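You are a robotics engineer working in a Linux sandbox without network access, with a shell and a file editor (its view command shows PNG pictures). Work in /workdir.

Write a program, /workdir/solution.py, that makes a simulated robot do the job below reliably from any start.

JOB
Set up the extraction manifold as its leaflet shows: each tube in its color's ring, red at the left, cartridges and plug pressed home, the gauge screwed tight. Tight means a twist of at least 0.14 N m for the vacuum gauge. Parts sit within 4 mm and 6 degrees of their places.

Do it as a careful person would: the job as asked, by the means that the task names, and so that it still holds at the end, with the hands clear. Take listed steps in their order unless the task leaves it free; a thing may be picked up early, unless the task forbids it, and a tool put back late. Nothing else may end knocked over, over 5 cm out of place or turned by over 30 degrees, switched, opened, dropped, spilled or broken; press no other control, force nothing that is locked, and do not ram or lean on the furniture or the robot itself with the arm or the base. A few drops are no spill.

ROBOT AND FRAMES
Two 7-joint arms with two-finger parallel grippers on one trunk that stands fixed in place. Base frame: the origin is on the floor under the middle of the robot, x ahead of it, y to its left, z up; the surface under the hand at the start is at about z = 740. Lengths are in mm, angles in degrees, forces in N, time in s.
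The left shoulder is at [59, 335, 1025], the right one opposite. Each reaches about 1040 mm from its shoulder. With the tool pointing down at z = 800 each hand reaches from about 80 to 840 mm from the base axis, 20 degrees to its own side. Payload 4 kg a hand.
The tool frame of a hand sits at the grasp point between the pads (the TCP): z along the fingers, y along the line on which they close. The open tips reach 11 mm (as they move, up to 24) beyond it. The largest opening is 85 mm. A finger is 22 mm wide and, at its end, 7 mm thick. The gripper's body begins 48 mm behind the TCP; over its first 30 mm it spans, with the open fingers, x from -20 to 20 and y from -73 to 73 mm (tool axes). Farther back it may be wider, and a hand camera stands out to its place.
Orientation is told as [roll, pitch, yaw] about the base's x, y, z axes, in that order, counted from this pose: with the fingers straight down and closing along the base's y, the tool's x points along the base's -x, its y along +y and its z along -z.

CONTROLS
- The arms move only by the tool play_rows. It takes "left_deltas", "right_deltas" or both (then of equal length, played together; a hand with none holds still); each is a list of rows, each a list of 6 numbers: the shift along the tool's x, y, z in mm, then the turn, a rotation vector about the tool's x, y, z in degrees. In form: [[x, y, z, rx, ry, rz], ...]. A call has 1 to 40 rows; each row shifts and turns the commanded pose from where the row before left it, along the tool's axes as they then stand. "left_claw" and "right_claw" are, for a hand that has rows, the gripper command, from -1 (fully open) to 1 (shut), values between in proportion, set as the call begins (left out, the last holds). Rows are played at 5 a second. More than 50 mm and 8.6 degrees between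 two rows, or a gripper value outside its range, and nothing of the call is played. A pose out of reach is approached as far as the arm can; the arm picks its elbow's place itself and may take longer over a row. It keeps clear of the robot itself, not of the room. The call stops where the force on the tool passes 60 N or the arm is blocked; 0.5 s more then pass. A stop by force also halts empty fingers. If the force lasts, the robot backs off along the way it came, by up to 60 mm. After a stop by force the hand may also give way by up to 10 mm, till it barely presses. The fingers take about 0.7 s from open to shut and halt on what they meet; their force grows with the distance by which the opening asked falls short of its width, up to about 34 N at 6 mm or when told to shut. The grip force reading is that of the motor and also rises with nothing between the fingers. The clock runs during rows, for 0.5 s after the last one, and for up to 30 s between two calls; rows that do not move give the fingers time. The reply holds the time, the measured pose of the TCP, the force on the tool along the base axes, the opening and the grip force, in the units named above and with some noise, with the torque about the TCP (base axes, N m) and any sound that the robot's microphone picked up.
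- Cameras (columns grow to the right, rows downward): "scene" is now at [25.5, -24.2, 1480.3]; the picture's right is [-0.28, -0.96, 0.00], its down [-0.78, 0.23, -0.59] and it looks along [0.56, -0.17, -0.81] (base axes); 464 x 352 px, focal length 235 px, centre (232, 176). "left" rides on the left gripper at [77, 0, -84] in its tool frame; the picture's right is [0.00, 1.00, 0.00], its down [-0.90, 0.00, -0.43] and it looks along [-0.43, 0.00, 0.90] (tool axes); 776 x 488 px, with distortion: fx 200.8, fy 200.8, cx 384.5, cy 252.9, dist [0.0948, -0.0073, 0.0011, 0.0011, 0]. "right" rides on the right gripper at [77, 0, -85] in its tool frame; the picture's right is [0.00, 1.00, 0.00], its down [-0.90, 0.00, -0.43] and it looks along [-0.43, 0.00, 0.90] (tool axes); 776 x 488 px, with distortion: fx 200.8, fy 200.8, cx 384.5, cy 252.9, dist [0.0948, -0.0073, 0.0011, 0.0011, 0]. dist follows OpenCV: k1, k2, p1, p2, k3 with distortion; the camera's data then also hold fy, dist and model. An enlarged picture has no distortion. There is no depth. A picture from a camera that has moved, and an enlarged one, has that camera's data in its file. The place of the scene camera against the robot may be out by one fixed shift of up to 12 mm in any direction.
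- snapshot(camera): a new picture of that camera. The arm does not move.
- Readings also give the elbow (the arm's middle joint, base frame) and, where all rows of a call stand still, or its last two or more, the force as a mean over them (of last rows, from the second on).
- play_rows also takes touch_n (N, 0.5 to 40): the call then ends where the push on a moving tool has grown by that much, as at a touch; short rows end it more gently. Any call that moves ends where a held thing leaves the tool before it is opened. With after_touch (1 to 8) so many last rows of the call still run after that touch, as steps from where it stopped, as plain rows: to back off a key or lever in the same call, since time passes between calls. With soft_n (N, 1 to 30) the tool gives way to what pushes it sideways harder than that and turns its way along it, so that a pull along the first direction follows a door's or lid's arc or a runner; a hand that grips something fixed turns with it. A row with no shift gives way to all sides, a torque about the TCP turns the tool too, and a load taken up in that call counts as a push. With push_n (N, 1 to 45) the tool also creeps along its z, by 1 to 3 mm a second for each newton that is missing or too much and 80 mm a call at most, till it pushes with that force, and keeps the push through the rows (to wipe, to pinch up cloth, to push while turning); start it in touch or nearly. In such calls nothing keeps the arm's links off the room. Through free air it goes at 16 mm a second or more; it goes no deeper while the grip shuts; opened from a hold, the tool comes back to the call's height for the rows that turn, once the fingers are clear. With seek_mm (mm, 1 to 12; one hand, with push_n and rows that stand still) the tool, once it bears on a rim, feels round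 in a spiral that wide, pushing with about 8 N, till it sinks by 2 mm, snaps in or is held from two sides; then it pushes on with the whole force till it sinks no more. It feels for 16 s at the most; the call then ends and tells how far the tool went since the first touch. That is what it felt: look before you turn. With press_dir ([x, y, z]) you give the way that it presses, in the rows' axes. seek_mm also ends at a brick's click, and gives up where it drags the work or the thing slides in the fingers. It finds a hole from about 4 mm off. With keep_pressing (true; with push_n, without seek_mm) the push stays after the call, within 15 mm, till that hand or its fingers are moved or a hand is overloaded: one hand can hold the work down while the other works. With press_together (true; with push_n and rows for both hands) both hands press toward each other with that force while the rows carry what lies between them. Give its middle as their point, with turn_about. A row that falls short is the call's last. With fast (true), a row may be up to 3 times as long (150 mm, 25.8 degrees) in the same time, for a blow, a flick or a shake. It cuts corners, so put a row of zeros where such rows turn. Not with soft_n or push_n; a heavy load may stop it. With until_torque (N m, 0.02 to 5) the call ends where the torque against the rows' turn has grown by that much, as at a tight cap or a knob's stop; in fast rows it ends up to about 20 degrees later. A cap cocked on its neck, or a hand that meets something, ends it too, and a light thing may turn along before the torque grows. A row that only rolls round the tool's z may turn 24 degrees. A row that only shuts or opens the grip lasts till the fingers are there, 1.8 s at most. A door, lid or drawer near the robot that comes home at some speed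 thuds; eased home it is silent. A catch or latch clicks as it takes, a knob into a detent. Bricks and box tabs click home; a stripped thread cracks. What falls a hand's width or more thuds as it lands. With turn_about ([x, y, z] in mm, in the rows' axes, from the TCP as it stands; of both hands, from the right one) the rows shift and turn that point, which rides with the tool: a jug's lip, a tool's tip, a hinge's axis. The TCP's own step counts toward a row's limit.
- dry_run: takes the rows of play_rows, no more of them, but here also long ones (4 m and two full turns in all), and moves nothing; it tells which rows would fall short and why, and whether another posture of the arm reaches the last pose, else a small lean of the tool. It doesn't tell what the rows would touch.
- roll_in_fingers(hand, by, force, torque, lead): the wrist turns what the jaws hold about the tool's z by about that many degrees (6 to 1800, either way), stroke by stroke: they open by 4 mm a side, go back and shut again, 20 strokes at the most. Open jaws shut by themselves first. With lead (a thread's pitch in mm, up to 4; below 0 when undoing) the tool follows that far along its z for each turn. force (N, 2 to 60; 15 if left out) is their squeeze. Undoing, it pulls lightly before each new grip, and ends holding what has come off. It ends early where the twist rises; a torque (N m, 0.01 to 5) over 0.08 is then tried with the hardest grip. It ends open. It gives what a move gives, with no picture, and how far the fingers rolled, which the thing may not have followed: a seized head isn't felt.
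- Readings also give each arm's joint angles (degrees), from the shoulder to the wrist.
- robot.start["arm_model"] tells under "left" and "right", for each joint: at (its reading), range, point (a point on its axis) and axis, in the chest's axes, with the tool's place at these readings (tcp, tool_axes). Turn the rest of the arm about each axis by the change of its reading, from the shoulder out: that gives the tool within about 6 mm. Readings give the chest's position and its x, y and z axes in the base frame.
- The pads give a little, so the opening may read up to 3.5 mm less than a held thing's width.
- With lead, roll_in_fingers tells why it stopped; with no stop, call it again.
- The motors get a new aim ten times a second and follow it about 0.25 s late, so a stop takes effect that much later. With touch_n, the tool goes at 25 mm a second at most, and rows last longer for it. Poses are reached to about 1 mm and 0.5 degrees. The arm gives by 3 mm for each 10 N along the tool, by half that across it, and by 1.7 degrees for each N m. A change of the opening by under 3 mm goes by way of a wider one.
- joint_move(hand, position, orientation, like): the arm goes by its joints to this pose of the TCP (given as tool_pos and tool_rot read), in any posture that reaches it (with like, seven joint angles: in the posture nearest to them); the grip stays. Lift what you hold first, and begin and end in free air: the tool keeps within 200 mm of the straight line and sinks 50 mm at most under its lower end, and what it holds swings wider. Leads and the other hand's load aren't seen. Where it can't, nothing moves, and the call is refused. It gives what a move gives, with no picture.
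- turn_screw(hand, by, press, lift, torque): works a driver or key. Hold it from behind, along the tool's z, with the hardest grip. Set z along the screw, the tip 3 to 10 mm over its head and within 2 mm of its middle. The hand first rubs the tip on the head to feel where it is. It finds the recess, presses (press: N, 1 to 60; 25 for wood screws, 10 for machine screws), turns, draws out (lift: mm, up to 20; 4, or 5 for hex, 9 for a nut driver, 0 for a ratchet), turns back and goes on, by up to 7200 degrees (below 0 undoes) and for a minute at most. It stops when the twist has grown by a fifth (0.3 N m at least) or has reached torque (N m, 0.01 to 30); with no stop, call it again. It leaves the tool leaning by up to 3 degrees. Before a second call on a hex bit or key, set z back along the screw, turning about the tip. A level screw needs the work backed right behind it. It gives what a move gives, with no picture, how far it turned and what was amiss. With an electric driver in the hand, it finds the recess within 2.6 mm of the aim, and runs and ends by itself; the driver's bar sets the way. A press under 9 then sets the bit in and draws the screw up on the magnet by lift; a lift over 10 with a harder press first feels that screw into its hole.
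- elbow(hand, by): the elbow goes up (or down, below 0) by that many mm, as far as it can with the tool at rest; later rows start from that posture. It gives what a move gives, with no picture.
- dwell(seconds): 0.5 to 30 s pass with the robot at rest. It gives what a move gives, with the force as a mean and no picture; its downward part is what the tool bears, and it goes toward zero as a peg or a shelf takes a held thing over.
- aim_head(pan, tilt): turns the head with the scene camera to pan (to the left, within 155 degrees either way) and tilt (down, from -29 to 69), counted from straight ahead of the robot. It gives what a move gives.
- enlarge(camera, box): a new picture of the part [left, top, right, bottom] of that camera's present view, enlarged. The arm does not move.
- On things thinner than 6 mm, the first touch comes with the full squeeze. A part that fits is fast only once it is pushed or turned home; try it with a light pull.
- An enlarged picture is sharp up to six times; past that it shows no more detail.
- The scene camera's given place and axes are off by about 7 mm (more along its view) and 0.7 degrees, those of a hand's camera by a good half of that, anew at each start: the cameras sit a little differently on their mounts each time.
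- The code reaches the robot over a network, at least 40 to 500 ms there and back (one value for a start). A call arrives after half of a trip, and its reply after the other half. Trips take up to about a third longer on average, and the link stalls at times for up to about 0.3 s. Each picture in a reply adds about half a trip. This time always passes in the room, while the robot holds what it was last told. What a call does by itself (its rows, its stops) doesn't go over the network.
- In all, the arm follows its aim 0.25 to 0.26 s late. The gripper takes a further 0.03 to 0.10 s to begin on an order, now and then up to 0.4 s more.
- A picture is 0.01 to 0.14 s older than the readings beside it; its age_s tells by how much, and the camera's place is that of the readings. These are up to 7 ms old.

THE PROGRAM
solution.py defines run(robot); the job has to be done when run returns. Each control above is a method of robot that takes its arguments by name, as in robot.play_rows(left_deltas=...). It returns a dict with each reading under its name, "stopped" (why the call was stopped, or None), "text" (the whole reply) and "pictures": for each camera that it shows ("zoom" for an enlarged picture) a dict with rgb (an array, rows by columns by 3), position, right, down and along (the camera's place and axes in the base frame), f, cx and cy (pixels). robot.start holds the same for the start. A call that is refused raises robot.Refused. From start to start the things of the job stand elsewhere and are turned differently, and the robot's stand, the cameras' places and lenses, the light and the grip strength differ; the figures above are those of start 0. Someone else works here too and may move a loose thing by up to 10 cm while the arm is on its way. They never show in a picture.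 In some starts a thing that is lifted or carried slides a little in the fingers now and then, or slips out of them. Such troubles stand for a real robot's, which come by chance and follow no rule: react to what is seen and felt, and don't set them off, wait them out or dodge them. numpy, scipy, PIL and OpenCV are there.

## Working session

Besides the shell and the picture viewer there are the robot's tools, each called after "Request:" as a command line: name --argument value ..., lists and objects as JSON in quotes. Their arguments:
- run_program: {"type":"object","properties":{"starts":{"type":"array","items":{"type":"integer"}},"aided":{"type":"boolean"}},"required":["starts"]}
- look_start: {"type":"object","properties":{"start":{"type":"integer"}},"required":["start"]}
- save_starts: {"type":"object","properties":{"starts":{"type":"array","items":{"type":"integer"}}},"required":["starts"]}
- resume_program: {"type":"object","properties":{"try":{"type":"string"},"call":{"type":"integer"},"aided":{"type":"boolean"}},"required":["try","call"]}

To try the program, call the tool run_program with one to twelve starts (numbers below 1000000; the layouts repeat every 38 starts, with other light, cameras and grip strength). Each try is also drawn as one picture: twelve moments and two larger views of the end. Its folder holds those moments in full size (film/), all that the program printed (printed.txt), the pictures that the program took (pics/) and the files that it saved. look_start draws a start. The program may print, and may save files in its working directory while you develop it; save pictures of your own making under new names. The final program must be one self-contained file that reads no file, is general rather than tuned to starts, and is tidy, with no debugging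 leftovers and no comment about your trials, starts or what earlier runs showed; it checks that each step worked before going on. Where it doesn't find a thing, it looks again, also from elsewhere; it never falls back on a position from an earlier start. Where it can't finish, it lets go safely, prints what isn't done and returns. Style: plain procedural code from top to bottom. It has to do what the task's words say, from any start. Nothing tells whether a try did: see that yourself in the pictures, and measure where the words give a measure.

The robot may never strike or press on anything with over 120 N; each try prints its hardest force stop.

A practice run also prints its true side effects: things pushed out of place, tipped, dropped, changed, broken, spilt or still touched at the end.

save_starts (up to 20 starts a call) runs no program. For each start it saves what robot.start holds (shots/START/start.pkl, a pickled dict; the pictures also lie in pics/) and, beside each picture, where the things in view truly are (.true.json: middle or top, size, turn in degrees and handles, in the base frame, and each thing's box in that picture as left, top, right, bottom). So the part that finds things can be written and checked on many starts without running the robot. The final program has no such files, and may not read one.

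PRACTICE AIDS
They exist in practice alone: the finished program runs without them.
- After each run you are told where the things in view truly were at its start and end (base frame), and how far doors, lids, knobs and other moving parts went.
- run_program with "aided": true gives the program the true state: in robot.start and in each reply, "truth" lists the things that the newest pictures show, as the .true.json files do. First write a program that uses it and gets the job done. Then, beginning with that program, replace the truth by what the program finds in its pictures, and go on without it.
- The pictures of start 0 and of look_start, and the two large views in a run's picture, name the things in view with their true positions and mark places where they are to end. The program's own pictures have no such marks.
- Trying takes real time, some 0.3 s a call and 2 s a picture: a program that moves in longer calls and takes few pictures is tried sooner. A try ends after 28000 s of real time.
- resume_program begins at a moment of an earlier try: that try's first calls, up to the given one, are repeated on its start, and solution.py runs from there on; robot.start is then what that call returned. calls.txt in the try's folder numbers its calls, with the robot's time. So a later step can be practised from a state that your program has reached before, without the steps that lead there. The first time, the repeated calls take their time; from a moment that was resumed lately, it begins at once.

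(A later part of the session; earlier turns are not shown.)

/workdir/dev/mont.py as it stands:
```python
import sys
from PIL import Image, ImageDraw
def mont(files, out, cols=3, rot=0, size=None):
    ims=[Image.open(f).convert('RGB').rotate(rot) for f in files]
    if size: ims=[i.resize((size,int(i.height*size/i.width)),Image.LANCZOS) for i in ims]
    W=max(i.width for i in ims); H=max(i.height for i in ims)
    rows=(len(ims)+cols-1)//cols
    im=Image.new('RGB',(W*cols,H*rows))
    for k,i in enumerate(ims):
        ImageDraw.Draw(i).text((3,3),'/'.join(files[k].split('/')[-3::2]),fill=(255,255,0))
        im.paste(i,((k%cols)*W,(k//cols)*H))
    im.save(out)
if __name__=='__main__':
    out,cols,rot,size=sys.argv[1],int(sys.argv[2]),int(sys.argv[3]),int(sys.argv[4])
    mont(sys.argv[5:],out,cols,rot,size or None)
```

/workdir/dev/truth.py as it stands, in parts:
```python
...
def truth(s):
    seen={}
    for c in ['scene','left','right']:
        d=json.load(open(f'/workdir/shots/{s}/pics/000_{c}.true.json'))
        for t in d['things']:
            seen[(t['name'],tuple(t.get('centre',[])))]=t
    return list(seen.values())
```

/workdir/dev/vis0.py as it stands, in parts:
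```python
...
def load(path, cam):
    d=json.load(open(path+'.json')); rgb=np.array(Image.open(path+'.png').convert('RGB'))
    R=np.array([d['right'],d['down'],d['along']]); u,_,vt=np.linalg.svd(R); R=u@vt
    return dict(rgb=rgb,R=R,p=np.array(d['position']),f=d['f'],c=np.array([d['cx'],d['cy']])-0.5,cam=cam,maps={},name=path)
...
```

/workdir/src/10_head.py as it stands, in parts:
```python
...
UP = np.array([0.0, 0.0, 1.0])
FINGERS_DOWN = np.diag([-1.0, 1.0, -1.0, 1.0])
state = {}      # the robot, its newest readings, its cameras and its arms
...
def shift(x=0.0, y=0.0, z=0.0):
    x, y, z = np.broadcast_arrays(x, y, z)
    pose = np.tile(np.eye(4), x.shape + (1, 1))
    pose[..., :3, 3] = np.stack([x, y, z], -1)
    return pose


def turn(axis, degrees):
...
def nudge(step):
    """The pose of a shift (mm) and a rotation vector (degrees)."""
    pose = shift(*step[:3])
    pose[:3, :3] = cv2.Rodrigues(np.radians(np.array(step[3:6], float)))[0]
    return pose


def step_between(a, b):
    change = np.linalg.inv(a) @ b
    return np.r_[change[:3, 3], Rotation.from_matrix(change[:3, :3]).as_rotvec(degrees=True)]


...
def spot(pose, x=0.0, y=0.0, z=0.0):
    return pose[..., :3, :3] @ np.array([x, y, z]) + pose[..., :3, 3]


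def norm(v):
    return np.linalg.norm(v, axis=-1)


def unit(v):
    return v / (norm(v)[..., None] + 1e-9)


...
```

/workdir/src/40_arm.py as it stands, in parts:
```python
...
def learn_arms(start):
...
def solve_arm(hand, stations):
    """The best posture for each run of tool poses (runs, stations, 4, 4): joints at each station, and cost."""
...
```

```bash
cd /workdir && python -c "
from dev.truth import truth
for s in range(38):
    T=truth(s); g=lambda n:[t for t in T if n in t['name']]
    f=lambda n:' '.join('%d,%d,%d/%d/%d'%(t['centre'][0],t['centre'][1],t['centre'][2]-740,t.get('yaw',999),t.get('tilt',-1)) for t in g(n))
    print(s,'T',f('tank'),'R',f('rack'),'L',f('lid'),'G',f('gauge'),'P',f('plug'),'nC',sum(t['tilt']<10 for t in g('cartridge')))
import pickle,numpy as np
np.set_printoptions(suppress=True,precision=2,linewidth=200)
for f in ('p4',):
    print(f,{k:np.array(v) for k,v in pickle.load(open('dev/%s.pkl'%f,'rb')).items()})
"
```

```text
0 T 553,-139,48/-84/0 R 501,-419,40/-116/0 L 685,-145,27/-85/0 G 706,103,30/-95/0 P 726,-30,8/-168/90 nC 2
1 T 574,-142,48/-58/0 R 560,-423,40/-34/0 L 736,-61,27/91/0 G 730,232,18/-122/0 P 742,106,25/-90/0 nC 2
2 T 385,-120,48/41/0 R 625,-387,40/-52/0 L 638,-195,27/-163/0 G 742,188,18/-137/0 P  nC 3
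3 T 558,-125,48/78/0 R 624,-392,40/-168/0 L 694,-159,27/87/0 G 817,163,18/-164/0 P 720,65,14/38/0 nC 2
4 T 539,-93,48/-86/0 R 405,-329,40/-86/0 L 658,-72,27/-85/0 G 713,190,30/-75/0 P 737,118,15/-174/0 nC 3
5 T 518,-130,48/93/0 R 513,-392,40/125/0 L 656,-156,27/-76/0 G 701,222,18/52/0 P  nC 2
6 T 575,-123,48/-71/0 R 621,-372,40/49/0 L 737,-123,27/-85/0 G 748,204,18/-172/0 P 791,45,14/-26/0 nC 1
7 T 493,-244,48/114/0 R 666,-502,40/-17/0 L 697,-302,27/-75/0 G 737,43,30/-92/0 P 755,1,19/-79/0 nC 3
8 T 489,-116,48/-177/0 R 614,-319,40/95/0 L 745,-108,27/-90/0 G 766,204,18/32/0 P 767,79,13/-36/90 nC 1
9 T 450,-165,48/0/0 R 479,-395,40/135/0 L 670,-190,27/96/0 G 707,161,18/-10/0 P 735,34,14/-3/0 nC 0
10 T 478,-106,48/161/0 R 725,-388,40/-123/0 L 711,-120,27/95/0 G 763,171,23/-70/0 P 787,-12,14/-112/0 nC 2
11 T 526,-124,48/-91/0 R 501,-351,40/-34/0 L 673,-173,27/-81/0 G 669,164,18/-116/0 P  nC 2
12 T 502,-195,48/133/0 R 716,-192,40/-70/0 L 674,274,27/5/0 G 823,189,18/166/0 P 786,113,14/176/0 nC 2
13 T 414,-160,48/11/0 R 500,-289,40/3/0 L 666,-134,27/-92/0 G 709,132,18/7/0 P 694,73,19/5/0 nC 1
14 T 551,-109,48/-99/0 R 707,-341,40/157/0 L 710,-112,27/-101/0 G 804,173,18/95/0 P 731,39,14/143/0 nC 3
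15 T 571,-68,48/-87/0 R 611,-337,40/-11/0 L 722,-12,27/87/0 G 751,244,18/-76/0 P 754,122,14/-78/0 nC 2
16 T 349,5,48/60/0 R 475,-240,40/57/0 L 671,-224,27/-115/0 G 736,91,18/147/0 P 745,5,14/-69/0 nC 0
17 T 468,-109,48/-14/0 R 466,-305,40/2/0 L 670,-114,27/92/0 G 747,101,20/89/91 P 733,-1,14/-67/0 nC 1
18 T 480,-166,48/90/0 R 659,-388,40/70/0 L 637,-119,27/-99/0 G 689,154,30/-95/0 P 761,53,14/174/0 nC 1
19 T 453,-250,48/-145/0 R 494,-514,40/98/0 L 646,-274,27/-84/0 G 735,30,18/-54/0 P 740,-33,14/-157/0 nC 2
20 T 475,-212,48/91/0 R 513,-459,40/-180/0 L 629,-227,27/-114/0 G 774,78,18/-100/0 P 737,-86,14/74/0 nC 3
21 T 494,-211,48/-85/0 R 670,-433,40/86/0 L 674,-168,27/-131/0 G 760,157,18/-119/0 P 760,82,19/69/0 nC 2
22 T 471,-206,48/10/0 R 614,-528,40/-43/0 L 712,-293,27/107/0 G 719,33,30/-84/0 P 741,-164,14/174/0 nC 1
23 T 486,-150,48/-110/0 R 664,-425,40/-174/0 L 654,-166,27/-86/0 G 754,104,18/-139/0 P 741,-63,14/107/0 nC 2
24 T 415,-292,48/-4/0 R 626,-497,40/38/0 L 687,-285,27/71/0 G 746,4,18/122/0 P  nC 2
25 T 436,-182,48/6/0 R 464,-396,40/-56/0 L 737,-243,27/-95/0 G 721,58,18/23/0 P 787,-54,14/73/0 nC 2
26 T 425,-149,48/15/0 R 607,-361,40/82/0 L 691,-97,27/-97/0 G 713,235,18/-2/180 P 665,56,14/70/0 nC 2
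27 T 444,-112,48/-162/0 R 514,-374,40/-70/0 L 665,-90,27/-90/0 G 705,167,23/-139/0 P 735,15,14/141/0 nC 2
28 T 499,-206,48/-89/0 R 557,-436,40/0/0 L 648,-228,27/-59/0 G 795,137,18/-126/0 P 720,13,14/-119/0 nC 2
29 T 485,-195,48/160/0 R 532,-470,40/-148/0 L 706,-227,27/94/0 G 782,118,20/-48/91 P 771,15,14/-83/0 nC 1
30 T 424,-107,48/-162/0 R 616,-309,40/-78/0 L 650,-70,27/-91/0 G 755,220,18/17/0 P 692,149,13/67/90 nC 2
31 T 443,-127,48/152/0 R 598,-399,40/-7/0 L 708,-75,27/109/0 G 750,208,18/-55/0 P 726,65,14/-17/0 nC 3
32 T 516,-226,48/118/0 R 546,-434,40/16/0 L 717,-248,27/-98/0 G 805,18,18/-71/0 P 794,-143,14/70/0 nC 3
33 T 473,-148,48/-158/0 R 679,-349,40/59/0 L 712,-125,27/89/0 G 803,221,18/139/0 P 780,72,14/11/0 nC 0
34 T 530,-251,48/91/0 R 454,-501,40/16/0 L 704,-272,27/-68/0 G 745,78,18/171/0 P 766,-1,19/-61/0 nC 2
35 T 517,-299,48/-87/0 R 679,-510,40/62/0 L 677,-281,27/-81/0 G 739,47,18/22/0 P  nC 2
36 T 501,-231,48/135/0 R 674,-474,40/79/0 L 733,-246,27/-101/0 G 789,100,18/44/0 P 769,-55,14/-128/0 nC 1
37 T 497,-196,48/-155/0 R 557,-387,40/174/0 L 717,-152,27/-85/0 G 809,149,18/76/0 P 748,59,14/-31/0 nC 2
p4 {'right': array([-7.46, -0.21,  2.87, -0.02, -0.28, -0.03,  0.  ]), 'rack': array([ 501.42, -419.29,  740.  ,    0.  ,    0.  , -116.17]), 'rd': array([38.  , 45.42, 15.79, 10.6 ]), 'lid': array([ 685.33, -145.7 ,  740.  ,    0.  ,    0.  ,  -85.26]), 'ld': array([38.  , 41.84, 52.74,  7.16]), 'tank': array([ 550.27, -112.4 ,  740.  ,    0.  ,    0.  ,  -83.67]), 'td': array([134.07,  25.91,  48.72,   8.83,   5.  ,   8.9 ]), 'tr': array([198.46,  72.4 ,   4.17,  95.56]), 'tb': array([ 24.55, 261.95,  85.03,   8.  ]), 'left': array([ 0.98, -4.08, 13.02,  0.14, -0.18, -0.06,  0.  ]), 'o': array([  0.,   0., 740.,   0.,   0.,   0.]), 'ud': array([56.42, 73.52,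  7.72]), 'ux': array([528.88, 116.21, 570.95, 112.66, 613.  , 109.12, 655.  , 105.57]), 'g': array([702.73, 101.38, 740.  ,   0.  ,   0.  ,   0.  ]), 'gd': array([47.88, 17.32])}
```

```bash
cd /workdir && cat > dev/xlib.py <<'EOF'

LOG = open('log.txt', 'w')
def log(*a): print(*a, file=LOG, flush=True)
np.set_printoptions(suppress=True, precision=2, linewidth=200)
def note(reply):
    state["reading"] = reply
    return reply
def tool_pose(hand):
    pose = shift(*state["reading"][hand + "_tool_pos"])
    pose[:3, :3] = Rotation.from_euler("xyz", state["reading"][hand + "_tool_rot"], degrees=True).as_matrix()
    return pose @ FINGERS_DOWN
def aim(eye, target, yaw):
    eye = np.array(eye, float)
    sight = unit(np.array(target, float) - eye)
    pose = nudge(np.r_[eye, Rotation.align_vectors([sight], [-UP])[0].as_rotvec(degrees=True)])
    return pose @ turn("z", yaw) @ FINGERS_DOWN @ turn("y", 8) @ shift(-77, 0, 85)
def swing(hand, pose, joints):
    rpy = Rotation.from_matrix((pose @ FINGERS_DOWN)[:3, :3]).as_euler("xyz", degrees=True)
    return note(state["robot"].joint_move(hand=hand, position=spot(pose).tolist(), orientation=rpy.tolist(), like=joints.tolist()))
PARK = {"left": shift(330, 480, 1080) @ turn("z", 150) @ FINGERS_DOWN, "right": shift(330, -600, 1080) @ turn("z", -170) @ FINGERS_DOWN}
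def rep(tag, h, T=None):
    r = state['reading']
    log(tag, h, 't%.1f' % r['t'], 'p', np.array(r[h + '_tool_pos']), 'err', None if T is None else step_between(T, tool_pose(h)).round(1), 'F', r.get(h + '_mean force', r[h + '_force']), 'M', r[h + '_torque'], 'w', r[h + '_gripper_width'], r[h + '_grasp_force'], (r['stopped'] or '')[-70:], [l for l in r['text'].split('\n') if 'sound' in l or 'heard' in l])
def go(h, *Ts):
    q, c = solve_arm(h, np.array(Ts)[None])
    swing(h, Ts[0], q[0, 0]); rep('go c%.1f' % c[0], h, Ts[0])
def cost(h, *Ts): return solve_arm(h, np.array(Ts)[None])[1][0]
def line(h, T, speed=30, claw=None, tag='line', **kw):
    a = tool_pose(h); st = step_between(a, T)
    n = int(max(1, np.ceil(norm(st[:3]) / speed), np.ceil(norm(st[3:]) / 6)))
    P = [a @ nudge(st * k / n) for k in range(n + 1)]
    if claw is not None: kw[h + '_claw'] = claw
    note(state['robot'].play_rows(**{h + '_deltas': [step_between(u, v).tolist() for u, v in zip(P, P[1:])]}, **kw)); rep(tag, h, T)
def rows(h, rr, claw=None, tag='rows', **kw):
    if claw is not None: kw[h + '_claw'] = claw
    note(state['robot'].play_rows(**{h + '_deltas': [list(map(float, r)) for r in rr]}, **kw)); rep(tag, h)
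Z = [0] * 6
def grip(h, w): rows(h, [Z], claw=float(np.clip((42.3 - w) / 43, -1, 1)) if w > 0 else 1.0, tag='grip')
def up(T, dz): return shift(z=dz) @ T
def down(p, yaw): return shift(*p) @ turn('z', yaw) @ FINGERS_DOWN
def pic(h, box=(235, 150, 535, 339)): return state['robot'].enlarge(camera=h, box=list(box))
def begin(robot):
    state["robot"] = robot; note(robot.start); learn_arms(robot.start)
EOF
python - <<'EOF'
import sys; sys.path.insert(0,'/workdir')
from dev.truth import truth
for t in truth(7): print(t['name'],t['centre'],t.get('yaw'),t.get('tilt'))
EOF
cat > dev/x1.py <<'EOF'
def run(robot):
    begin(robot)
    tank = shift(493, -244, 740) @ turn('z', 114) @ shift(-27)
    rack = shift(666, -502, 740) @ turn('z', -17)
    lid = shift(697, -302, 740) @ turn('z', -75)
    go('left', PARK['left'])
    h = 'right'
    rels = [turn('z', a) @ shift(80, 0, 80 - 22 + 24) @ FINGERS_DOWN for a in (0, 180)]
    rel = min(rels, key=lambda r: cost(h, up(rack @ r, 120), rack @ r) + cost(h, up(tank @ r, 130), up(tank @ r, 10)))
    G = rack @ rel
    go(h, up(G, 120), G)
    log(robot.start['text'][:1500])
    for i in range(5): rows(h, [[0.3, 0, 0, 0, 0, 0]], tag='tiny')
    for i in range(3): rows(h, [Z], tag='zero')
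    for i in range(3): rows(h, [[-0.6, 0.6, 0, 0, 0, 0]], tag='tiny')
    line(h, up(G, 40), claw=0.0); line(h, up(G, 40)); pic(h, (175, 33, 595, 297))
    line(h, G, touch_n=5); grip(h, 0); rows(h, [Z] * 3)
    line(h, up(G, 130)); rows(h, [Z] * 3); pic(h, (175, 33, 595, 297))
    P = tank @ rel
    go(h, up(P, 130), P); line(h, up(P, 110)); line(h, up(P, 110)); pic(h, (175, 33, 595, 297))
    line(h, up(P, 0), touch_n=4); rows(h, [Z] * 3)
    grip(h, 32); pic(h, (175, 33, 595, 297)); line(h, up(P, 130)); pic(h, (175, 33, 595, 297))
EOF
cat src/10_head.py src/40_arm.py dev/xlib.py dev/x1.py > solution.py
```

```text
glass manifold tank [493.0, -244.0, 788.0] 114.0 0
tube rack [666.0, -502.0, 780.0] -17.0 0
manifold lid [697.0, -302.0, 767.0] -75.0 0
red collection tube [643.0, 46.0, 782.0] -92.0 0
yellow collection tube [555.0, 48.0, 782.0] -92.0 0
green collection tube [687.0, 45.0, 782.0] -92.0 0
blue collection tube [599.0, 47.0, 782.0] -92.0 0
extraction cartridge [385.0, -35.0, 749.0] -139.0 87
extraction cartridge [600.0, 0.0, 782.0] -92.0 3
extraction cartridge [644.0, 0.0, 782.0] -92.0 3
extraction cartridge [688.0, -2.0, 782.0] -92.0 3
vacuum gauge [737.0, 43.0, 770.0] -92.0 0
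vent plug [755.0, 1.0, 759.0] -79.0 0
parts holder [647.0, 22.0, 756.0] -92.0 0
cover nut [625.0, -722.0, 847.0] -90.0 0
manifold leaflet [917.0, -240.0, 873.0] -91.0 0
```

Request:
run_program --starts '[7]'

```text
start 7: the program ran to its end; ended at 51 s after 32 calls; force stops 0; side effects: none; picture: runs/007_start7/film.png
truly, at the start (base frame, mm): glass manifold tank middle [493.0, -244.0, 788.0], turned 114.0 degrees; tube rack middle [666.0, -502.0, 780.0], turned -17.0 degrees; manifold lid middle [697.0, -302.0, 767.0], turned -75.0 degrees; red collection tube middle [643.0, 46.0, 782.0], turned -92.0 degrees; yellow collection tube middle [555.0, 48.0, 782.0], turned -92.0 degrees; green collection tube middle [687.0, 45.0, 782.0], turned -92.0 degrees; blue collection tube middle [599.0, 47.0, 782.0], turned -92.0 degrees; extraction cartridge middle [385.0, -35.0, 749.0], turned -139.0 degrees; extraction cartridge middle [600.0, 0.0, 782.0], turned -92.0 degrees; extraction cartridge middle [644.0, 0.0, 782.0], turned -92.0 degrees; extraction cartridge middle [688.0, -2.0, 782.0], turned -92.0 degrees; vacuum gauge middle [737.0, 43.0, 770.0], turned -92.0 degrees; vent plug middle [755.0, 1.0, 759.0], turned -79.0 degrees; parts holder middle [647.0, 22.0, 756.0], turned -92.0 degrees; cover nut middle [625.0, -722.0, 847.0], turned -90.0 degrees; manifold leaflet middle [917.0, -240.0, 873.0], turned -91.0 degrees
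truly, at the end (base frame, mm): glass manifold tank middle [493.0, -244.0, 788.0], turned 114.0 degrees; tube rack middle [503.0, -268.0, 794.0], turned 114.0 degrees; manifold lid middle [697.0, -302.0, 767.0], turned -75.0 degrees; red collection tube middle [643.0, 46.0, 782.0], turned -92.0 degrees; yellow collection tube middle [555.0, 48.0, 782.0], turned -92.0 degrees; green collection tube middle [687.0, 45.0, 782.0], turned -92.0 degrees; blue collection tube middle [599.0, 47.0, 782.0], turned -92.0 degrees; extraction cartridge middle [385.0, -35.0, 749.0], turned -139.0 degrees; extraction cartridge middle [600.0, 0.0, 782.0], turned -92.0 degrees; extraction cartridge middle [644.0, 0.0, 782.0], turned -92.0 degrees; extraction cartridge middle [688.0, -2.0, 782.0], turned -92.0 degrees; vacuum gauge middle [737.0, 43.0, 770.0], turned -92.0 degrees; vent plug middle [755.0, 1.0, 759.0], turned -79.0 degrees; blue t-shirt middle [518.0, 558.0, 784.0], its own corners (two of the hem, then the upper outer ends) [[612.0, 566.0, 744.0], [507.0, 538.0, 742.0], [598.0, 686.0, 752.0], [587.0, 498.0, 741.0]], the middle of its top edge [407.0, 590.0, 744.0], 12% lying open; manifold leaflet middle [917.0, -240.0, 873.0], turned -91.0 degrees; parts holder middle [647.0, 22.0, 756.0], turned -92.0 degrees
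```

```bash
cd /workdir && cat runs/007_start7/log.txt | cut -c1-230 && python dev/mont.py pics/a.png 3 0 520 runs/007_start7/pics/*_zoom.png
```

```text
go c1.2 left t7.0 p [ 330.1  479.9 1079.7] err [ 0.1  0.   0.3  0.1 -0.3  0.1] F [0.9, -0.1, -0.8] M [-0.02, 0.01, -0.02] w 85.3 0.1  []
go c0.0 right t15.9 p [ 589.2 -478.4  941.4] err [-0.3 -0.1  0.6 -0.2 -0.3 -0. ] F [0.1, -0.1, 0.5] M [0.0, 0.0, 0.01] w 85.3 0.1  []
t: 0.0
left_tool_pos: [447.3, 106.4, 1038.7]
left_tool_rot: [0.0, 0.0, 0.0]
left_force: [0.5, -0.2, 0.0]
left_torque: [0.01, -0.03, 0.04]
left_gripper_width: 85.3
left_grasp_force: 0.1
left_joint angles: [7.4, 23.1, -33.6, 82.8, 12.9, 77.9, 138.4]
left_elbow: [222.8, 315.2, 1413.1]
right_tool_pos: [522.2, -347.4, 1020.7]
right_tool_rot: [0.0, -0.1, 0.0]
right_force: [0.5, -0.5, -0.7]
right_torque: [0.03, -0.02, 0.0]
right_gripper_width: 85.3
right_grasp_force: 0.0
right_joint angles: [-40.6, 39.1, -71.2, 81.8, 36.9, 84.7, 150.4]
right_elbow: [251.3, -506.8, 1355.1]
chest position: [0.1, 0.2, 1024.8]
chest axes: [[1.0, 0.0004, 0.0], [-0.0004, 1.0, 0.0], [0.0, 0.0, 1.0]]
head pan, tilt: [-22.6, 47.5]
tiny right t16.7 p [ 589.2 -478.3  941.6] err None F [-0.7, 0.6, 0.0] M [0.01, 0.03, -0.01] w 85.3 0.0  []
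tiny right t17.4 p [ 590.4 -478.7  941.8] err None F [1.1, 0.2, 0.0] M [-0.03, -0.04, -0.03] w 85.3 0.2  []
tiny right t18.2 p [ 590.4 -478.7  941.9] err None F [-0.2, 0.3, 0.4] M [0.01, 0.02, 0.0] w 85.3 0.0  []
tiny right t19.0 p [ 590.4 -478.7  942. ] err None F [0.4, -0.1, 0.3] M [0.01, 0.01, 0.0] w 85.3 0.1  []
tiny right t19.8 p [ 591.1 -479.   941.7] err None F [-0.1, 0.9, -0.2] M [0.01, -0.01, -0.01] w 85.3 0.0  []
zero right t20.5 p [ 591.1 -479.   941.8] err None F [-0.09, 0.22, 0.31] M [-0.04, -0.01, 0.01] w 85.3 0.1  []
zero right t21.3 p [ 591.1 -479.   941.9] err None F [-0.17, -0.05, -0.04] M [-0.02, -0.02, 0.0] w 85.3 0.0  []
zero right t22.1 p [ 591.1 -479.   941.8] err None F [0.24, -0.08, 0.14] M [-0.04, -0.01, 0.0] w 85.3 0.0  []
tiny right t22.9 p [ 591.1 -479.   941.8] err None F [-0.1, 0.1, 1.1] M [0.01, 0.0, 0.03] w 85.3 0.1  []
tiny right t23.6 p [ 589.9 -479.6  942.1] err None F [0.5, -1.0, -0.4] M [-0.03, 0.01, 0.04] w 85.3 0.1  []
tiny right t24.4 p [ 588.5 -480.5  942.3] err None F [-0.5, -0.8, -0.9] M [0.01, -0.01, 0.03] w 85.3 0.1  []
line right t25.6 p [ 590.8 -478.8  861.4] err [ 1.3 -0.2  0.6  0.2 -0.  -0.1] F [0.3, -0.4, 1.1] M [0.03, 0.03, 0.02] w 43.2 0.1  []
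line right t26.4 p [ 589.7 -478.4  862.8] err [ 0.1 -0.3 -0.8  0.2  0.1 -0.1] F [-0.5, 0.8, 0.0] M [-0.01, -0.01, -0.01] w 43.2 0.0  []
line right t28.7 p [ 588.7 -478.5  821.8] err [-0.8  0.1  0.2 -0.2  0.  -0.1] F [0.3, -0.4, 0.5] M [0.02, 0.0, -0.02] w 43.2 0.1  []
grip right t29.9 p [ 588.3 -478.5  822.1] err None F [0.39, -0.01, 0.02] M [0.03, 0.05, -0.04] w 23.9 20.1  []
rows right t31.1 p [ 588.2 -478.5  821.9] err None F [-0.15, 0.01, -0.01] M [0.02, -0.01, 0.0] w 23.9 20.3  []
line right t32.6 p [ 588.7 -478.5  950.9] err [-0.8  0.1  1.1  0.   0.1 -0.2] F [0.1, -0.3, -1.7] M [0.01, 0.05, 0.04] w 23.9 21.1  []
rows right t33.8 p [ 588.9 -478.4  950.6] err None F [0.04, -0.16, -1.11] M [-0.01, 0.05, -0.01] w 23.9 20.9  []
go c0.0 right t40.4 p [ 537.  -341.6  952.3] err [-0.1  0.5 -0.3 -0.3  0.1  0. ] F [0.1, -0.7, -0.1] M [-0.07, 0.01, 0.0] w 23.9 20.9  []
line right t41.2 p [ 536.  -341.7  932.3] err [ 0.3 -0.5 -0.3  0.4 -0.1  0. ] F [0.5, 0.2, -0.2] M [-0.08, -0.05, -0.01] w 23.9 21.0  []
line right t41.9 p [ 536.8 -341.7  931.7] err [-0.1  0.3  0.3  0.   0.1  0. ] F [0.2, -0.4, -1.0] M [-0.08, -0.05, 0.0] w 23.9 21.1  []
line right t46.9 p [ 536.4 -341.7  835.6] err [  0.1  -0.1 -13.6  -0.1   0.    0. ] F [-0.1, -0.6, 0.8] M [-0.06, -0.03, 0.01] w 23.9 20.6 ommanded pose now lies on the row's line, as far along as the tool got []
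rows right t48.1 p [ 536.4 -341.8  835.6] err None F [0.1, 0.31, 0.43] M [-0.04, -0.06, 0.03] w 23.9 20.5  []
grip right t49.2 p [ 536.4 -341.8  835.6] err None F [-0.18, 0.18, -0.03] M [0.01, 0.04, -0.02] w 32.2 0.0  []
line right t50.7 p [ 535.6 -341.6  951.4] err [ 0.5 -0.8  0.6 -0.2  0.  -0. ] F [-0.8, 0.5, -0.9] M [0.03, 0.0, 0.03] w 32.2 0.1  []
```

View /workdir/pics/a.png

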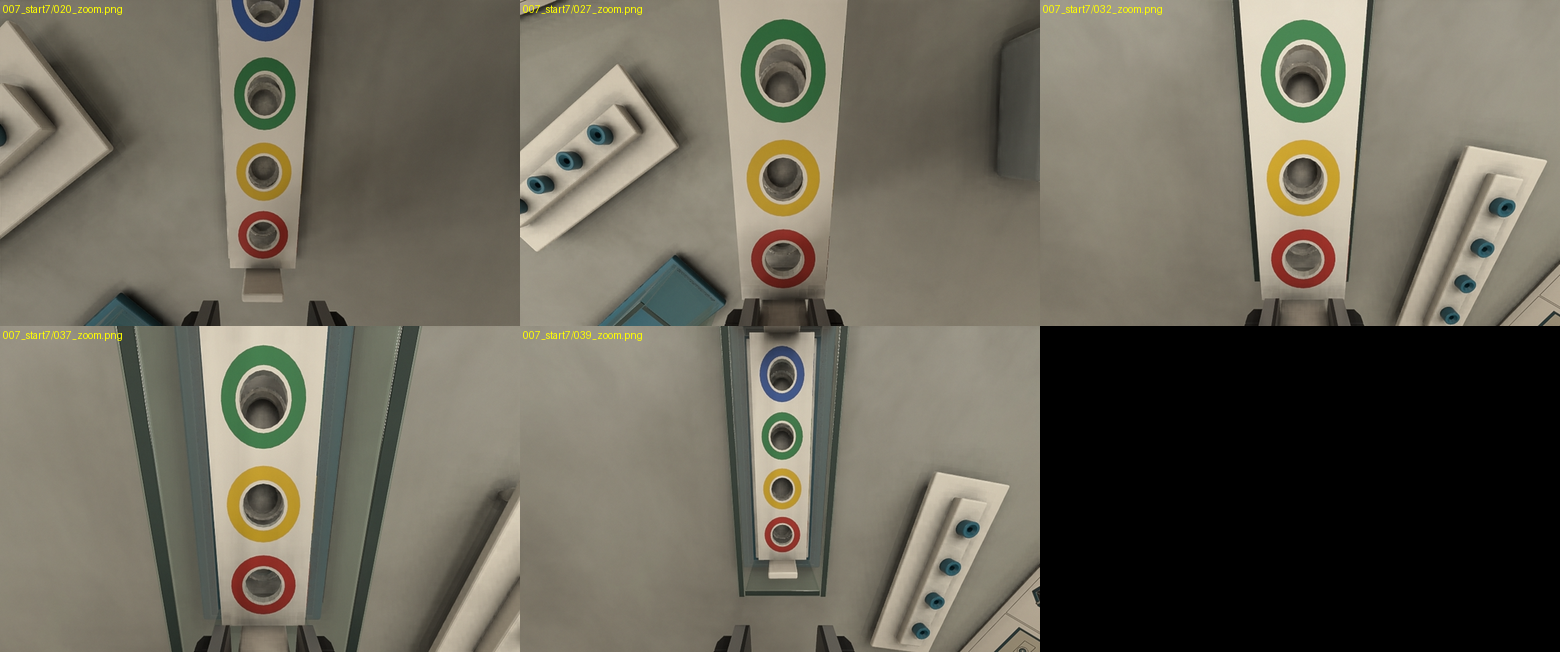

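```bash
cd /workdir && python - <<'EOF'
import re
s=open('dev/xlib.py').read()
s=s.replace("""    swing(h, Ts[0], q[0, 0]); rep(""","""    swing(h, Ts[0], q[0, 0]); CMD[h] = Ts[0]; rep(""")
s=s.replace("    a = tool_pose(h); st =","    a = CMD.get(h, tool_pose(h)); st =")
s=s.replace("**kw)); rep(tag, h, T)","**kw)); rep(tag, h, T)\n    CMD[h] = tool_pose(h) if state['reading']['stopped'] or 'push_n' in kw or 'soft_n' in kw else T")
s=s.replace("**kw)); rep(tag, h)\n","**kw)); rep(tag, h)\n    if np.any(rr) or 'push_n' in kw: CMD[h] = tool_pose(h)\n")
s=s.replace("LOG = open","CMD = {}\nLOG = open")
s=s.replace("(r['stopped'] or '')[-70:]","(r['stopped'] or '')[:60]")
s+='''
def best(h, f, opts): return min(opts, key=lambda o: sum(cost(h, *run) for run in f(o)))
'''
open('dev/xlib.py','w').write(s)
EOF
cat > dev/x2.py <<'EOF'
def run(robot):
    begin(robot)
    tank = shift(493, -244, 740) @ turn('z', 114) @ shift(-27)
    lid = shift(697, -302, 740) @ turn('z', -75)
    h = 'right'
    for k, p in enumerate([(643, 46), (555, 48), (687, 45), (599, 47)]):
        def f(o):
            G = down((*p, 826), o[0]); P = down(spot(tank, -57 + 38 * k, 0, 99), 114 + o[1])
            return [up(G, 120), G], [up(P, 100), P]
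        (A, G), (B, P) = f(best(h, f, list(itertools.product((-2, 88, 178, 268), (0, 180)))))
        go(h, A, G); line(h, up(G, 35), claw=0.3)
        if k == 0: pic(h)
        line(h, G, touch_n=5); grip(h, 0); line(h, A)
        if k == 0: pic(h)
        go(h, B, P); line(h, up(P, 50))
        if k == 0: pic(h)
        line(h, up(P, -8), touch_n=3); grip(h, 24); line(h, B)
    pic(h, (175, 33, 595, 297))
    def f(o):
        G = lid @ down((0, 0, 53), o[0]); P = tank @ down((0, 0, 53 + 75), o[1])
        return [up(G, 150), G], [up(P, 70), P]
    (A, G), (B, P) = f(best(h, f, list(itertools.product((0, 180), (0, 180)))))
    go(h, A, G); line(h, up(G, 35), claw=0.0); line(h, G, touch_n=5); grip(h, 0); line(h, A); rows(h, [Z] * 3); pic(h, (175, 33, 595, 297))
    go(h, B, P); line(h, up(P, 30))
    go('left', aim((380, -80, 900), (500, -260, 830), -60)); pic('left')
    line(h, P, touch_n=6); rows(h, [Z] * 3); pic('left'); grip(h, 40); line(h, B); pic(h, (175, 33, 595, 297))
    line('left', up(tool_pose('left'), 200)); go('left', PARK['left'])
EOF
cat src/10_head.py src/40_arm.py dev/xlib.py dev/x2.py > solution.py; tail -2 runs/007_start7/calls.txt
```

```text
31 50.7 s play_rows
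32 50.8 s enlarge
```

Request:
resume_program --try "007_start7" --call 32

```text
start 7: the program crashed; ended at 71 s after 8 calls; force stops 0; side effects: spe red is still touched; picture: runs/008_start7/film.png
truly, at the start (base frame, mm): glass manifold tank middle [493.0, -244.0, 788.0], turned 114.0 degrees; tube rack middle [666.0, -502.0, 780.0], turned -17.0 degrees; manifold lid middle [697.0, -302.0, 767.0], turned -75.0 degrees; red collection tube middle [643.0, 46.0, 782.0], turned -92.0 degrees; yellow collection tube middle [555.0, 48.0, 782.0], turned -92.0 degrees; green collection tube middle [687.0, 45.0, 782.0], turned -92.0 degrees; blue collection tube middle [599.0, 47.0, 782.0], turned -92.0 degrees; extraction cartridge middle [385.0, -35.0, 749.0], turned -139.0 degrees; extraction cartridge middle [600.0, 0.0, 782.0], turned -92.0 degrees; extraction cartridge middle [644.0, 0.0, 782.0], turned -92.0 degrees; extraction cartridge middle [688.0, -2.0, 782.0], turned -92.0 degrees; vacuum gauge middle [737.0, 43.0, 770.0], turned -92.0 degrees; vent plug middle [755.0, 1.0, 759.0], turned -79.0 degrees; parts holder middle [647.0, 22.0, 756.0], turned -92.0 degrees; cover nut middle [625.0, -722.0, 847.0], turned -90.0 degrees; manifold leaflet middle [917.0, -240.0, 873.0], turned -91.0 degrees
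truly, at the end (base frame, mm): glass manifold tank middle [493.0, -244.0, 788.0], turned 114.0 degrees; tube rack middle [503.0, -268.0, 794.0], turned 114.0 degrees; manifold lid middle [697.0, -302.0, 767.0], turned -75.0 degrees; red collection tube middle [644.0, 45.0, 903.0], turned -92.0 degrees; yellow collection tube middle [555.0, 48.0, 782.0], turned -92.0 degrees; green collection tube middle [687.0, 45.0, 782.0], turned -92.0 degrees; blue collection tube middle [599.0, 47.0, 782.0], turned -92.0 degrees; extraction cartridge middle [385.0, -35.0, 749.0], turned -139.0 degrees; extraction cartridge middle [600.0, 0.0, 782.0], turned -92.0 degrees; extraction cartridge middle [644.0, 0.0, 782.0], turned -91.0 degrees; extraction cartridge middle [688.0, -2.0, 782.0], turned -92.0 degrees; vacuum gauge middle [737.0, 43.0, 770.0], turned -92.0 degrees; vent plug middle [755.0, 1.0, 759.0], turned -79.0 degrees; parts holder middle [647.0, 22.0, 756.0], turned -92.0 degrees; blue t-shirt middle [518.0, 558.0, 784.0], its own corners (two of the hem, then the upper outer ends) [[612.0, 566.0, 744.0], [507.0, 538.0, 742.0], [598.0, 686.0, 752.0], [587.0, 498.0, 741.0]], the middle of its top edge [407.0, 590.0, 744.0], 12% lying open; manifold leaflet middle [917.0, -240.0, 873.0], turned -91.0 degrees
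Traceback (most recent call last):
  File "solution.py", line 227, in run
    go(h, B, P); line(h, up(P, 50))
    ~~^^^^^^^^^
  File "solution.py", line 191, in go
    swing(h, Ts[0], q[0, 0]); CMD[h] = Ts[0]; rep('go c%.1f' % c[0], h, Ts[0])
    ~~~~~^^^^^^^^^^^^^^^^^^^
  File "solution.py", line 184, in swing
    return note(state["robot"].joint_move(hand=hand, position=spot(pose).tolist(), orientation=rpy.tolist(), like=joints.tolist()))
                ~~~~~~~~~~~~~~~~~~~~~~~~~^^^^^^^^^^^^^^^^^^^^^^^^^^^^^^^^^^^^^^^^^^^^^^^^^^^^^^^^^^^^^^^^^^^^^^^^^^^^^^^^^^^^^^^^^
Refused: it found no way there; nothing moved
```

```bash
cd /workdir && cat runs/008_start7/log.txt | cut -c1-200; tail -9 runs/008_start7/calls.txt; cat > dev/t1.py <<'EOF'
import pickle,sys
src=open('src/10_head.py').read()+open('src/40_arm.py').read()+open('dev/xlib.py').read().replace("open('log.txt', 'w')","sys.stdout")
exec(src)
st=pickle.load(open('shots/7/start.pkl','rb')); note(st); learn_arms(st)
tank = shift(493, -244, 740) @ turn('z', 114) @ shift(-27)
print(state['arm']['right'])
for o in (-2,88,178,268):
    G=down((643,46,826),o); print(o,solve_arm('right',np.array([up(G,120),G])[None]))
for o in (0,180):
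    P = down(spot(tank, -57, 0, 99), 114 + o); print(o,solve_arm('right',np.array([up(P,100),P])[None]))
EOF
python dev/t1.py
```

```text
go cinf right t64.9 p [642.9  46.  946.3] err [ 0.1 -0.  -0.3 -0.1 -0.  -0. ] F [-1.2, -0.6, 0.9] M [-0.02, -0.01, 0.03] w 32.3 0.0  []
line right t66.1 p [643.2  46.4 861.8] err [-0.2  0.4 -0.8 -0.   0.1  0.1] F [-0.9, -1.1, 0.8] M [0.0, 0.01, 0.0] w 30.5 0.0  []
line right t68.2 p [642.4  46.1 826.3] err [ 0.6  0.1 -0.3 -0.   0.1  0.1] F [0.0, 0.1, 0.4] M [0.0, 0.01, 0.01] w 30.5 0.0  []
grip right t69.4 p [642.5  46.1 826.5] err None F [-0.08, -0.11, 0.08] M [0.01, -0.01, 0.0] w 16.0 20.9  []
line right t70.8 p [643.1  45.3 947.1] err [-0.1 -0.7 -1.1 -0.   0.1  0.1] F [-1.0, -0.1, -0.2] M [0.02, -0.03, -0.01] w 16.0 21.0  []
31 50.7 s play_rows
32 50.8 s enlarge
33 64.9 s joint_move
34 66.1 s play_rows
35 66.2 s enlarge
36 68.2 s play_rows
37 69.4 s play_rows
38 70.8 s play_rows
39 70.8 s enlarge
{'shoulder': array([  56.73, -333.88, 1024.8 ]), 'upper': np.float64(420.82573696241536), 'fore': np.float64(314.4623915895801), 'hand': np.float64(309.5003231016084), 'range': array([[-175.,  175.],
       [-126.,  126.],
       [-175.,  175.],
       [   2.,  145.],
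       [-175.,  175.],
       [-117.,  117.],
       [-175.,  175.]]), 'roll': np.float64(-179.98504131050913)}
-2 (array([[[  32.94,   71.72, -180.  ,    0.  ,  180.  ,  108.28,  145.07],
        [  40.19,   69.27,   31.87,   32.07,  -29.84,   83.01,  154.23]]]), array([inf]))
88 (array([[[  32.94,   71.72, -180.  ,    0.  ,  180.  ,  108.28, -124.93],
        [  40.19,   69.27,   31.87,   32.07,  -29.84,   83.01, -115.77]]]), array([inf]))
178 (array([[[  32.94,   71.72, -180.  ,    0.  ,  180.  ,  108.28,  -34.93],
        [  40.19,   69.27,   31.87,   32.07,  -29.84,   83.01,  -25.77]]]), array([inf]))
268 (array([[[  32.94,   71.72, -180.  ,    0.  ,  180.  ,  108.28,   55.07],
        [  40.19,   69.27,   31.87,   32.07,  -29.84,   83.01,   64.23]]]), array([inf]))
0 (array([[[-16.78,  29.69, -28.16,  90.97,  15.18,  63.18, -81.13],
        [-14.14,  37.57, -24.24,  98.52,  19.64,  48.14, -84.88]]]), array([0.02]))
180 (array([[[-16.78,  29.69, -28.16,  90.97,  15.18,  63.18,  98.87],
        [-14.14,  37.57, -24.24,  98.52,  19.64,  48.14,  95.12]]]), array([0.02]))
```

```bash
cd /workdir && cat >> dev/xlib.py <<'EOF'
def grasp(p, az, pitch, depth):
    """hand leans toward heading az+180 for positive pitch; camera on the upper side"""
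    return shift(*p) @ turn('z', az) @ turn('y', -pitch) @ turn('z', 180) @ FINGERS_DOWN @ shift(z=depth - 24)
def dirn(h): return (tool_pose(h)[:3, :3].T @ -UP).tolist()
def vert(h, dz, n=1): return [[*(np.array(dirn(h)) * -dz / n), 0, 0, 0]] * n
EOF
cat > dev/x2.py <<'EOF'
def run(robot):
    begin(robot)
    tank = shift(493, -244, 740) @ turn('z', 114) @ shift(-27)
    lid = shift(697, -302, 740) @ turn('z', -75)
    h = 'right'
    for k, p in [(3, (599, 47))]:
        def f(o):
            G = down((*p, 826), o[0]); P = down(spot(tank, -57 + 38 * k, 0, 99), 114 + o[1])
            return [up(G, 90), G], [up(P, 100), P]
        (A, G), (B, P) = f(best(h, f, list(itertools.product((-2, 88, 178, 268), (0, 180)))))
        go(h, A, G); line(h, up(G, 35), claw=0.3); pic(h)
        line(h, G, touch_n=5); grip(h, 0); line(h, A); pic(h)
        go(h, B, P); line(h, up(P, 50)); pic(h)
        line(h, up(P, -8), touch_n=3); grip(h, 24); line(h, B)
    pic(h, (175, 33, 595, 297))
    def f(o):
        G = lid @ down((0, 0, 53), o[0]); P = tank @ down((0, 0, 53 + 75), o[1])
        return [up(G, 150), G], [up(P, 70), P]
    (A, G), (B, P) = f(best(h, f, list(itertools.product((0, 180), (0, 180)))))
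    go(h, A, G); line(h, up(G, 35), claw=0.0); line(h, G, touch_n=5); grip(h, 0); line(h, A); rows(h, [Z] * 3); pic(h, (175, 33, 595, 297))
    go(h, B, P); line(h, up(P, 30))
    go('left', aim((350, -120, 980), (500, -260, 830), -100)); pic('left')
    line(h, P, touch_n=6); rows(h, [Z] * 3); pic('left'); grip(h, 40); line(h, B); pic(h, (175, 33, 595, 297))
    line(h, up(B, 80))
    # cartridge by its flange
    def f(o):
        G = down((600, 0, 820 + 24 - 8), o[0]); P = down(spot(tank, -57, 0, 97 + 38 + 75 + 16), 114 + o[1])
        return [up(G, 130), G], [up(P, 30), P]
    (A, G), (B, P) = f(best(h, f, list(itertools.product((-2, 88, 178, 268), (0, 90, 180, 270)))))
    go(h, A, G); line(h, up(G, 35), claw=0.15); line(h, G, touch_n=5); grip(h, 0); line(h, A); pic(h)
    go(h, B, P); line(h, up(P, 6)); pic(h); pic('left')
    line(h, up(P, -25), touch_n=2); pic('left')
    for n in (4, 8, 12, 16, 22):
        rows(h, [Z] * 5, push_n=n, tag='push%d' % n); log(state['reading']['text'][:300].split('\nleft')[0])
    pic('left'); pic(h)
    rows(h, vert(h, 10, 10), touch_n=4, tag='pull'); rows(h, [Z] * 3); pic('left')
EOF
cat src/10_head.py src/40_arm.py dev/xlib.py dev/x2.py > solution.py
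```

```text
(no output)
```

Request:
resume_program --try "007_start7" --call 32

```text
start 7: the program crashed; ended at 93 s after 24 calls; force stops 0; side effects: spe lid is still touched; picture: runs/009_start7/film.png
truly, at the start (base frame, mm): glass manifold tank middle [493.0, -244.0, 788.0], turned 114.0 degrees; tube rack middle [666.0, -502.0, 780.0], turned -17.0 degrees; manifold lid middle [697.0, -302.0, 767.0], turned -75.0 degrees; red collection tube middle [643.0, 46.0, 782.0], turned -92.0 degrees; yellow collection tube middle [555.0, 48.0, 782.0], turned -92.0 degrees; green collection tube middle [687.0, 45.0, 782.0], turned -92.0 degrees; blue collection tube middle [599.0, 47.0, 782.0], turned -92.0 degrees; extraction cartridge middle [385.0, -35.0, 749.0], turned -139.0 degrees; extraction cartridge middle [600.0, 0.0, 782.0], turned -92.0 degrees; extraction cartridge middle [644.0, 0.0, 782.0], turned -92.0 degrees; extraction cartridge middle [688.0, -2.0, 782.0], turned -92.0 degrees; vacuum gauge middle [737.0, 43.0, 770.0], turned -92.0 degrees; vent plug middle [755.0, 1.0, 759.0], turned -79.0 degrees; parts holder middle [647.0, 22.0, 756.0], turned -92.0 degrees; cover nut middle [625.0, -722.0, 847.0], turned -90.0 degrees; manifold leaflet middle [917.0, -240.0, 873.0], turned -91.0 degrees
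truly, at the end (base frame, mm): glass manifold tank middle [493.0, -244.0, 788.0], turned 114.0 degrees; tube rack middle [504.0, -268.0, 794.0], turned 114.0 degrees; manifold lid middle [504.0, -268.0, 872.0], turned -66.0 degrees; red collection tube middle [643.0, 46.0, 782.0], turned -92.0 degrees; yellow collection tube middle [555.0, 48.0, 782.0], turned -92.0 degrees; green collection tube middle [687.0, 45.0, 782.0], turned -92.0 degrees; extraction cartridge middle [385.0, -35.0, 749.0], turned -139.0 degrees; extraction cartridge middle [600.0, 0.0, 782.0], turned -92.0 degrees; extraction cartridge middle [644.0, 0.0, 782.0], turned -92.0 degrees; extraction cartridge middle [688.0, -2.0, 782.0], turned -92.0 degrees; vacuum gauge middle [737.0, 43.0, 770.0], turned -92.0 degrees; vent plug middle [755.0, 1.0, 759.0], turned -79.0 degrees; parts holder middle [646.0, 22.0, 756.0], turned -92.0 degrees; blue t-shirt middle [518.0, 558.0, 784.0], its own corners (two of the hem, then the upper outer ends) [[612.0, 566.0, 744.0], [507.0, 538.0, 742.0], [598.0, 686.0, 752.0], [587.0, 498.0, 741.0]], the middle of its top edge [407.0, 590.0, 744.0], 12% lying open; manifold leaflet middle [917.0, -240.0, 873.0], turned -91.0 degrees
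Traceback (most recent call last):
  File "solution.py", line 239, in run
    go('left', aim((350, -120, 980), (500, -260, 830), -100)); pic('left')
    ~~^^^^^^^^^^^^^^^^^^^^^^^^^^^^^^^^^^^^^^^^^^^^^^^^^^^^^^^
  File "solution.py", line 191, in go
    swing(h, Ts[0], q[0, 0]); CMD[h] = Ts[0]; rep('go c%.1f' % c[0], h, Ts[0])
    ~~~~~^^^^^^^^^^^^^^^^^^^
  File "solution.py", line 184, in swing
    return note(state["robot"].joint_move(hand=hand, position=spot(pose).tolist(), orientation=rpy.tolist(), like=joints.tolist()))
                ~~~~~~~~~~~~~~~~~~~~~~~~~^^^^^^^^^^^^^^^^^^^^^^^^^^^^^^^^^^^^^^^^^^^^^^^^^^^^^^^^^^^^^^^^^^^^^^^^^^^^^^^^^^^^^^^^^
Refused: it found no way there; nothing moved
```

```bash
cd /workdir && d=$(ls -d runs/*_start7 | tail -1); cat $d/log.txt | cut -c1-260 | sed 's/err None//' | tail -42; python dev/mont.py pics/a.png 4 0 440 $d/pics/*_zoom.png
```

```text
go c0.0 right t62.6 p [598.7  46.8 915.9] err [ 0.2  0.3  0.1 -0.1  0.  -0. ] F [0.3, 0.8, -0.4] M [0.0, 0.02, -0.01] w 32.4 0.2  []
line right t64.0 p [599.2  46.4 860.4] err [ 0.6 -0.2  0.6  0.  -0.1 -0. ] F [1.2, 0.6, 0.3] M [0.01, 0.04, 0.01] w 30.4 0.1  []
line right t66.1 p [598.8  46.7 825.7] err [ 0.3  0.2  0.3 -0.1  0.  -0. ] F [-0.4, -0.5, 0.1] M [0.04, 0.01, 0.02] w 30.4 0.1  []
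grip right t67.1 p [598.6  46.4 826.8]  F [0.25, -0.01, -0.01] M [0.03, -0.01, 0.01] w 15.9 20.6  []
line right t68.4 p [598.4  46.7 916.6] err [ 0.3  0.6 -0.6 -0.1  0.  -0. ] F [-0.2, 0.4, -0.2] M [-0.05, -0.01, 0.02] w 15.9 21.3  []
go c0.0 right t71.8 p [ 480.4 -217.   939.1] err [ 0.2  0.5 -0.1  0.1 -0.1  0.2] F [0.1, -0.1, 0.1] M [-0.03, 0.02, 0.0] w 15.9 20.7  []
line right t72.8 p [ 481.1 -216.6  888.2] err [ 0.1 -0.3  0.8  0.  -0.1  0.2] F [0.0, -0.1, 0.0] M [-0.01, 0.0, 0.03] w 15.9 20.4  []
line right t75.8 p [ 480.3 -216.3  839.4] err [-0.5  0.3 -8.4  0.  -0.1  0.2] F [0.3, -1.0, 0.3] M [-0.04, 0.02, 0.04] w 15.9 21.2 stopped in row 2 (right hand): the force on the tool changed []
grip right t76.8 p [ 480.3 -216.3  839.4]  F [0.06, -0.12, 0.3] M [0.03, 0.0, 0.02] w 23.7 0.0  []
line right t78.3 p [ 481.1 -216.9  939.7] err [ 0.4 -0.2 -0.7  0.1 -0.1 -0.3] F [-0.3, 0.9, 0.5] M [0.0, 0.03, 0.01] w 23.7 0.1  []
go c0.0 right t81.5 p [ 696.9 -302.1  942.7] err [0.1 0.1 0.3 0.1 0.  0.1] F [0.0, 0.0, 0.7] M [0.01, -0.01, 0.03] w 23.7 0.1  []
line right t82.8 p [ 696.8 -301.7  828.4] err [-0.3  0.1 -0.4  0.1  0.   0.1] F [0.4, -0.3, 0.9] M [0.01, 0.01, -0.02] w 43.1 0.0  []
line right t84.8 p [ 696.1 -302.2  793.2] err [-0.   0.9 -0.2  0.1  0.   0.1] F [-1.2, -0.2, 0.1] M [-0.04, -0.01, 0.05] w 43.1 0.0  []
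grip right t85.8 p [ 696.1 -301.8  793.6]  F [0.46, 0.03, 0.36] M [0.04, -0.06, -0.03] w 25.8 20.8  []
line right t87.4 p [ 696.7 -302.1  942.4] err [ 0.   0.3  0.6 -0.1 -0.   0.1] F [-0.3, 0.7, -2.9] M [0.01, -0.02, -0.02] w 25.8 20.0  []
rows right t88.5 p [ 697.2 -302.3  943.4]  F [-0.16, -0.18, -1.87] M [-0.02, -0.01, 0.01] w 25.8 20.8  []
go c0.0 right t91.6 p [ 503.9 -268.7  938.1] err [-0.   0.1 -0.1 -0.2  0.1  0.2] F [-0.7, 0.8, -1.5] M [0.04, 0.0, 0.01] w 25.8 20.8  []
line right t92.5 p [ 503.8 -268.3  898.3] err [-0.4  0.  -0.3 -0.1 -0.   0.3] F [-0.2, -0.4, -1.1] M [0.0, 0.01, 0.0] w 25.8 20.3  []
```

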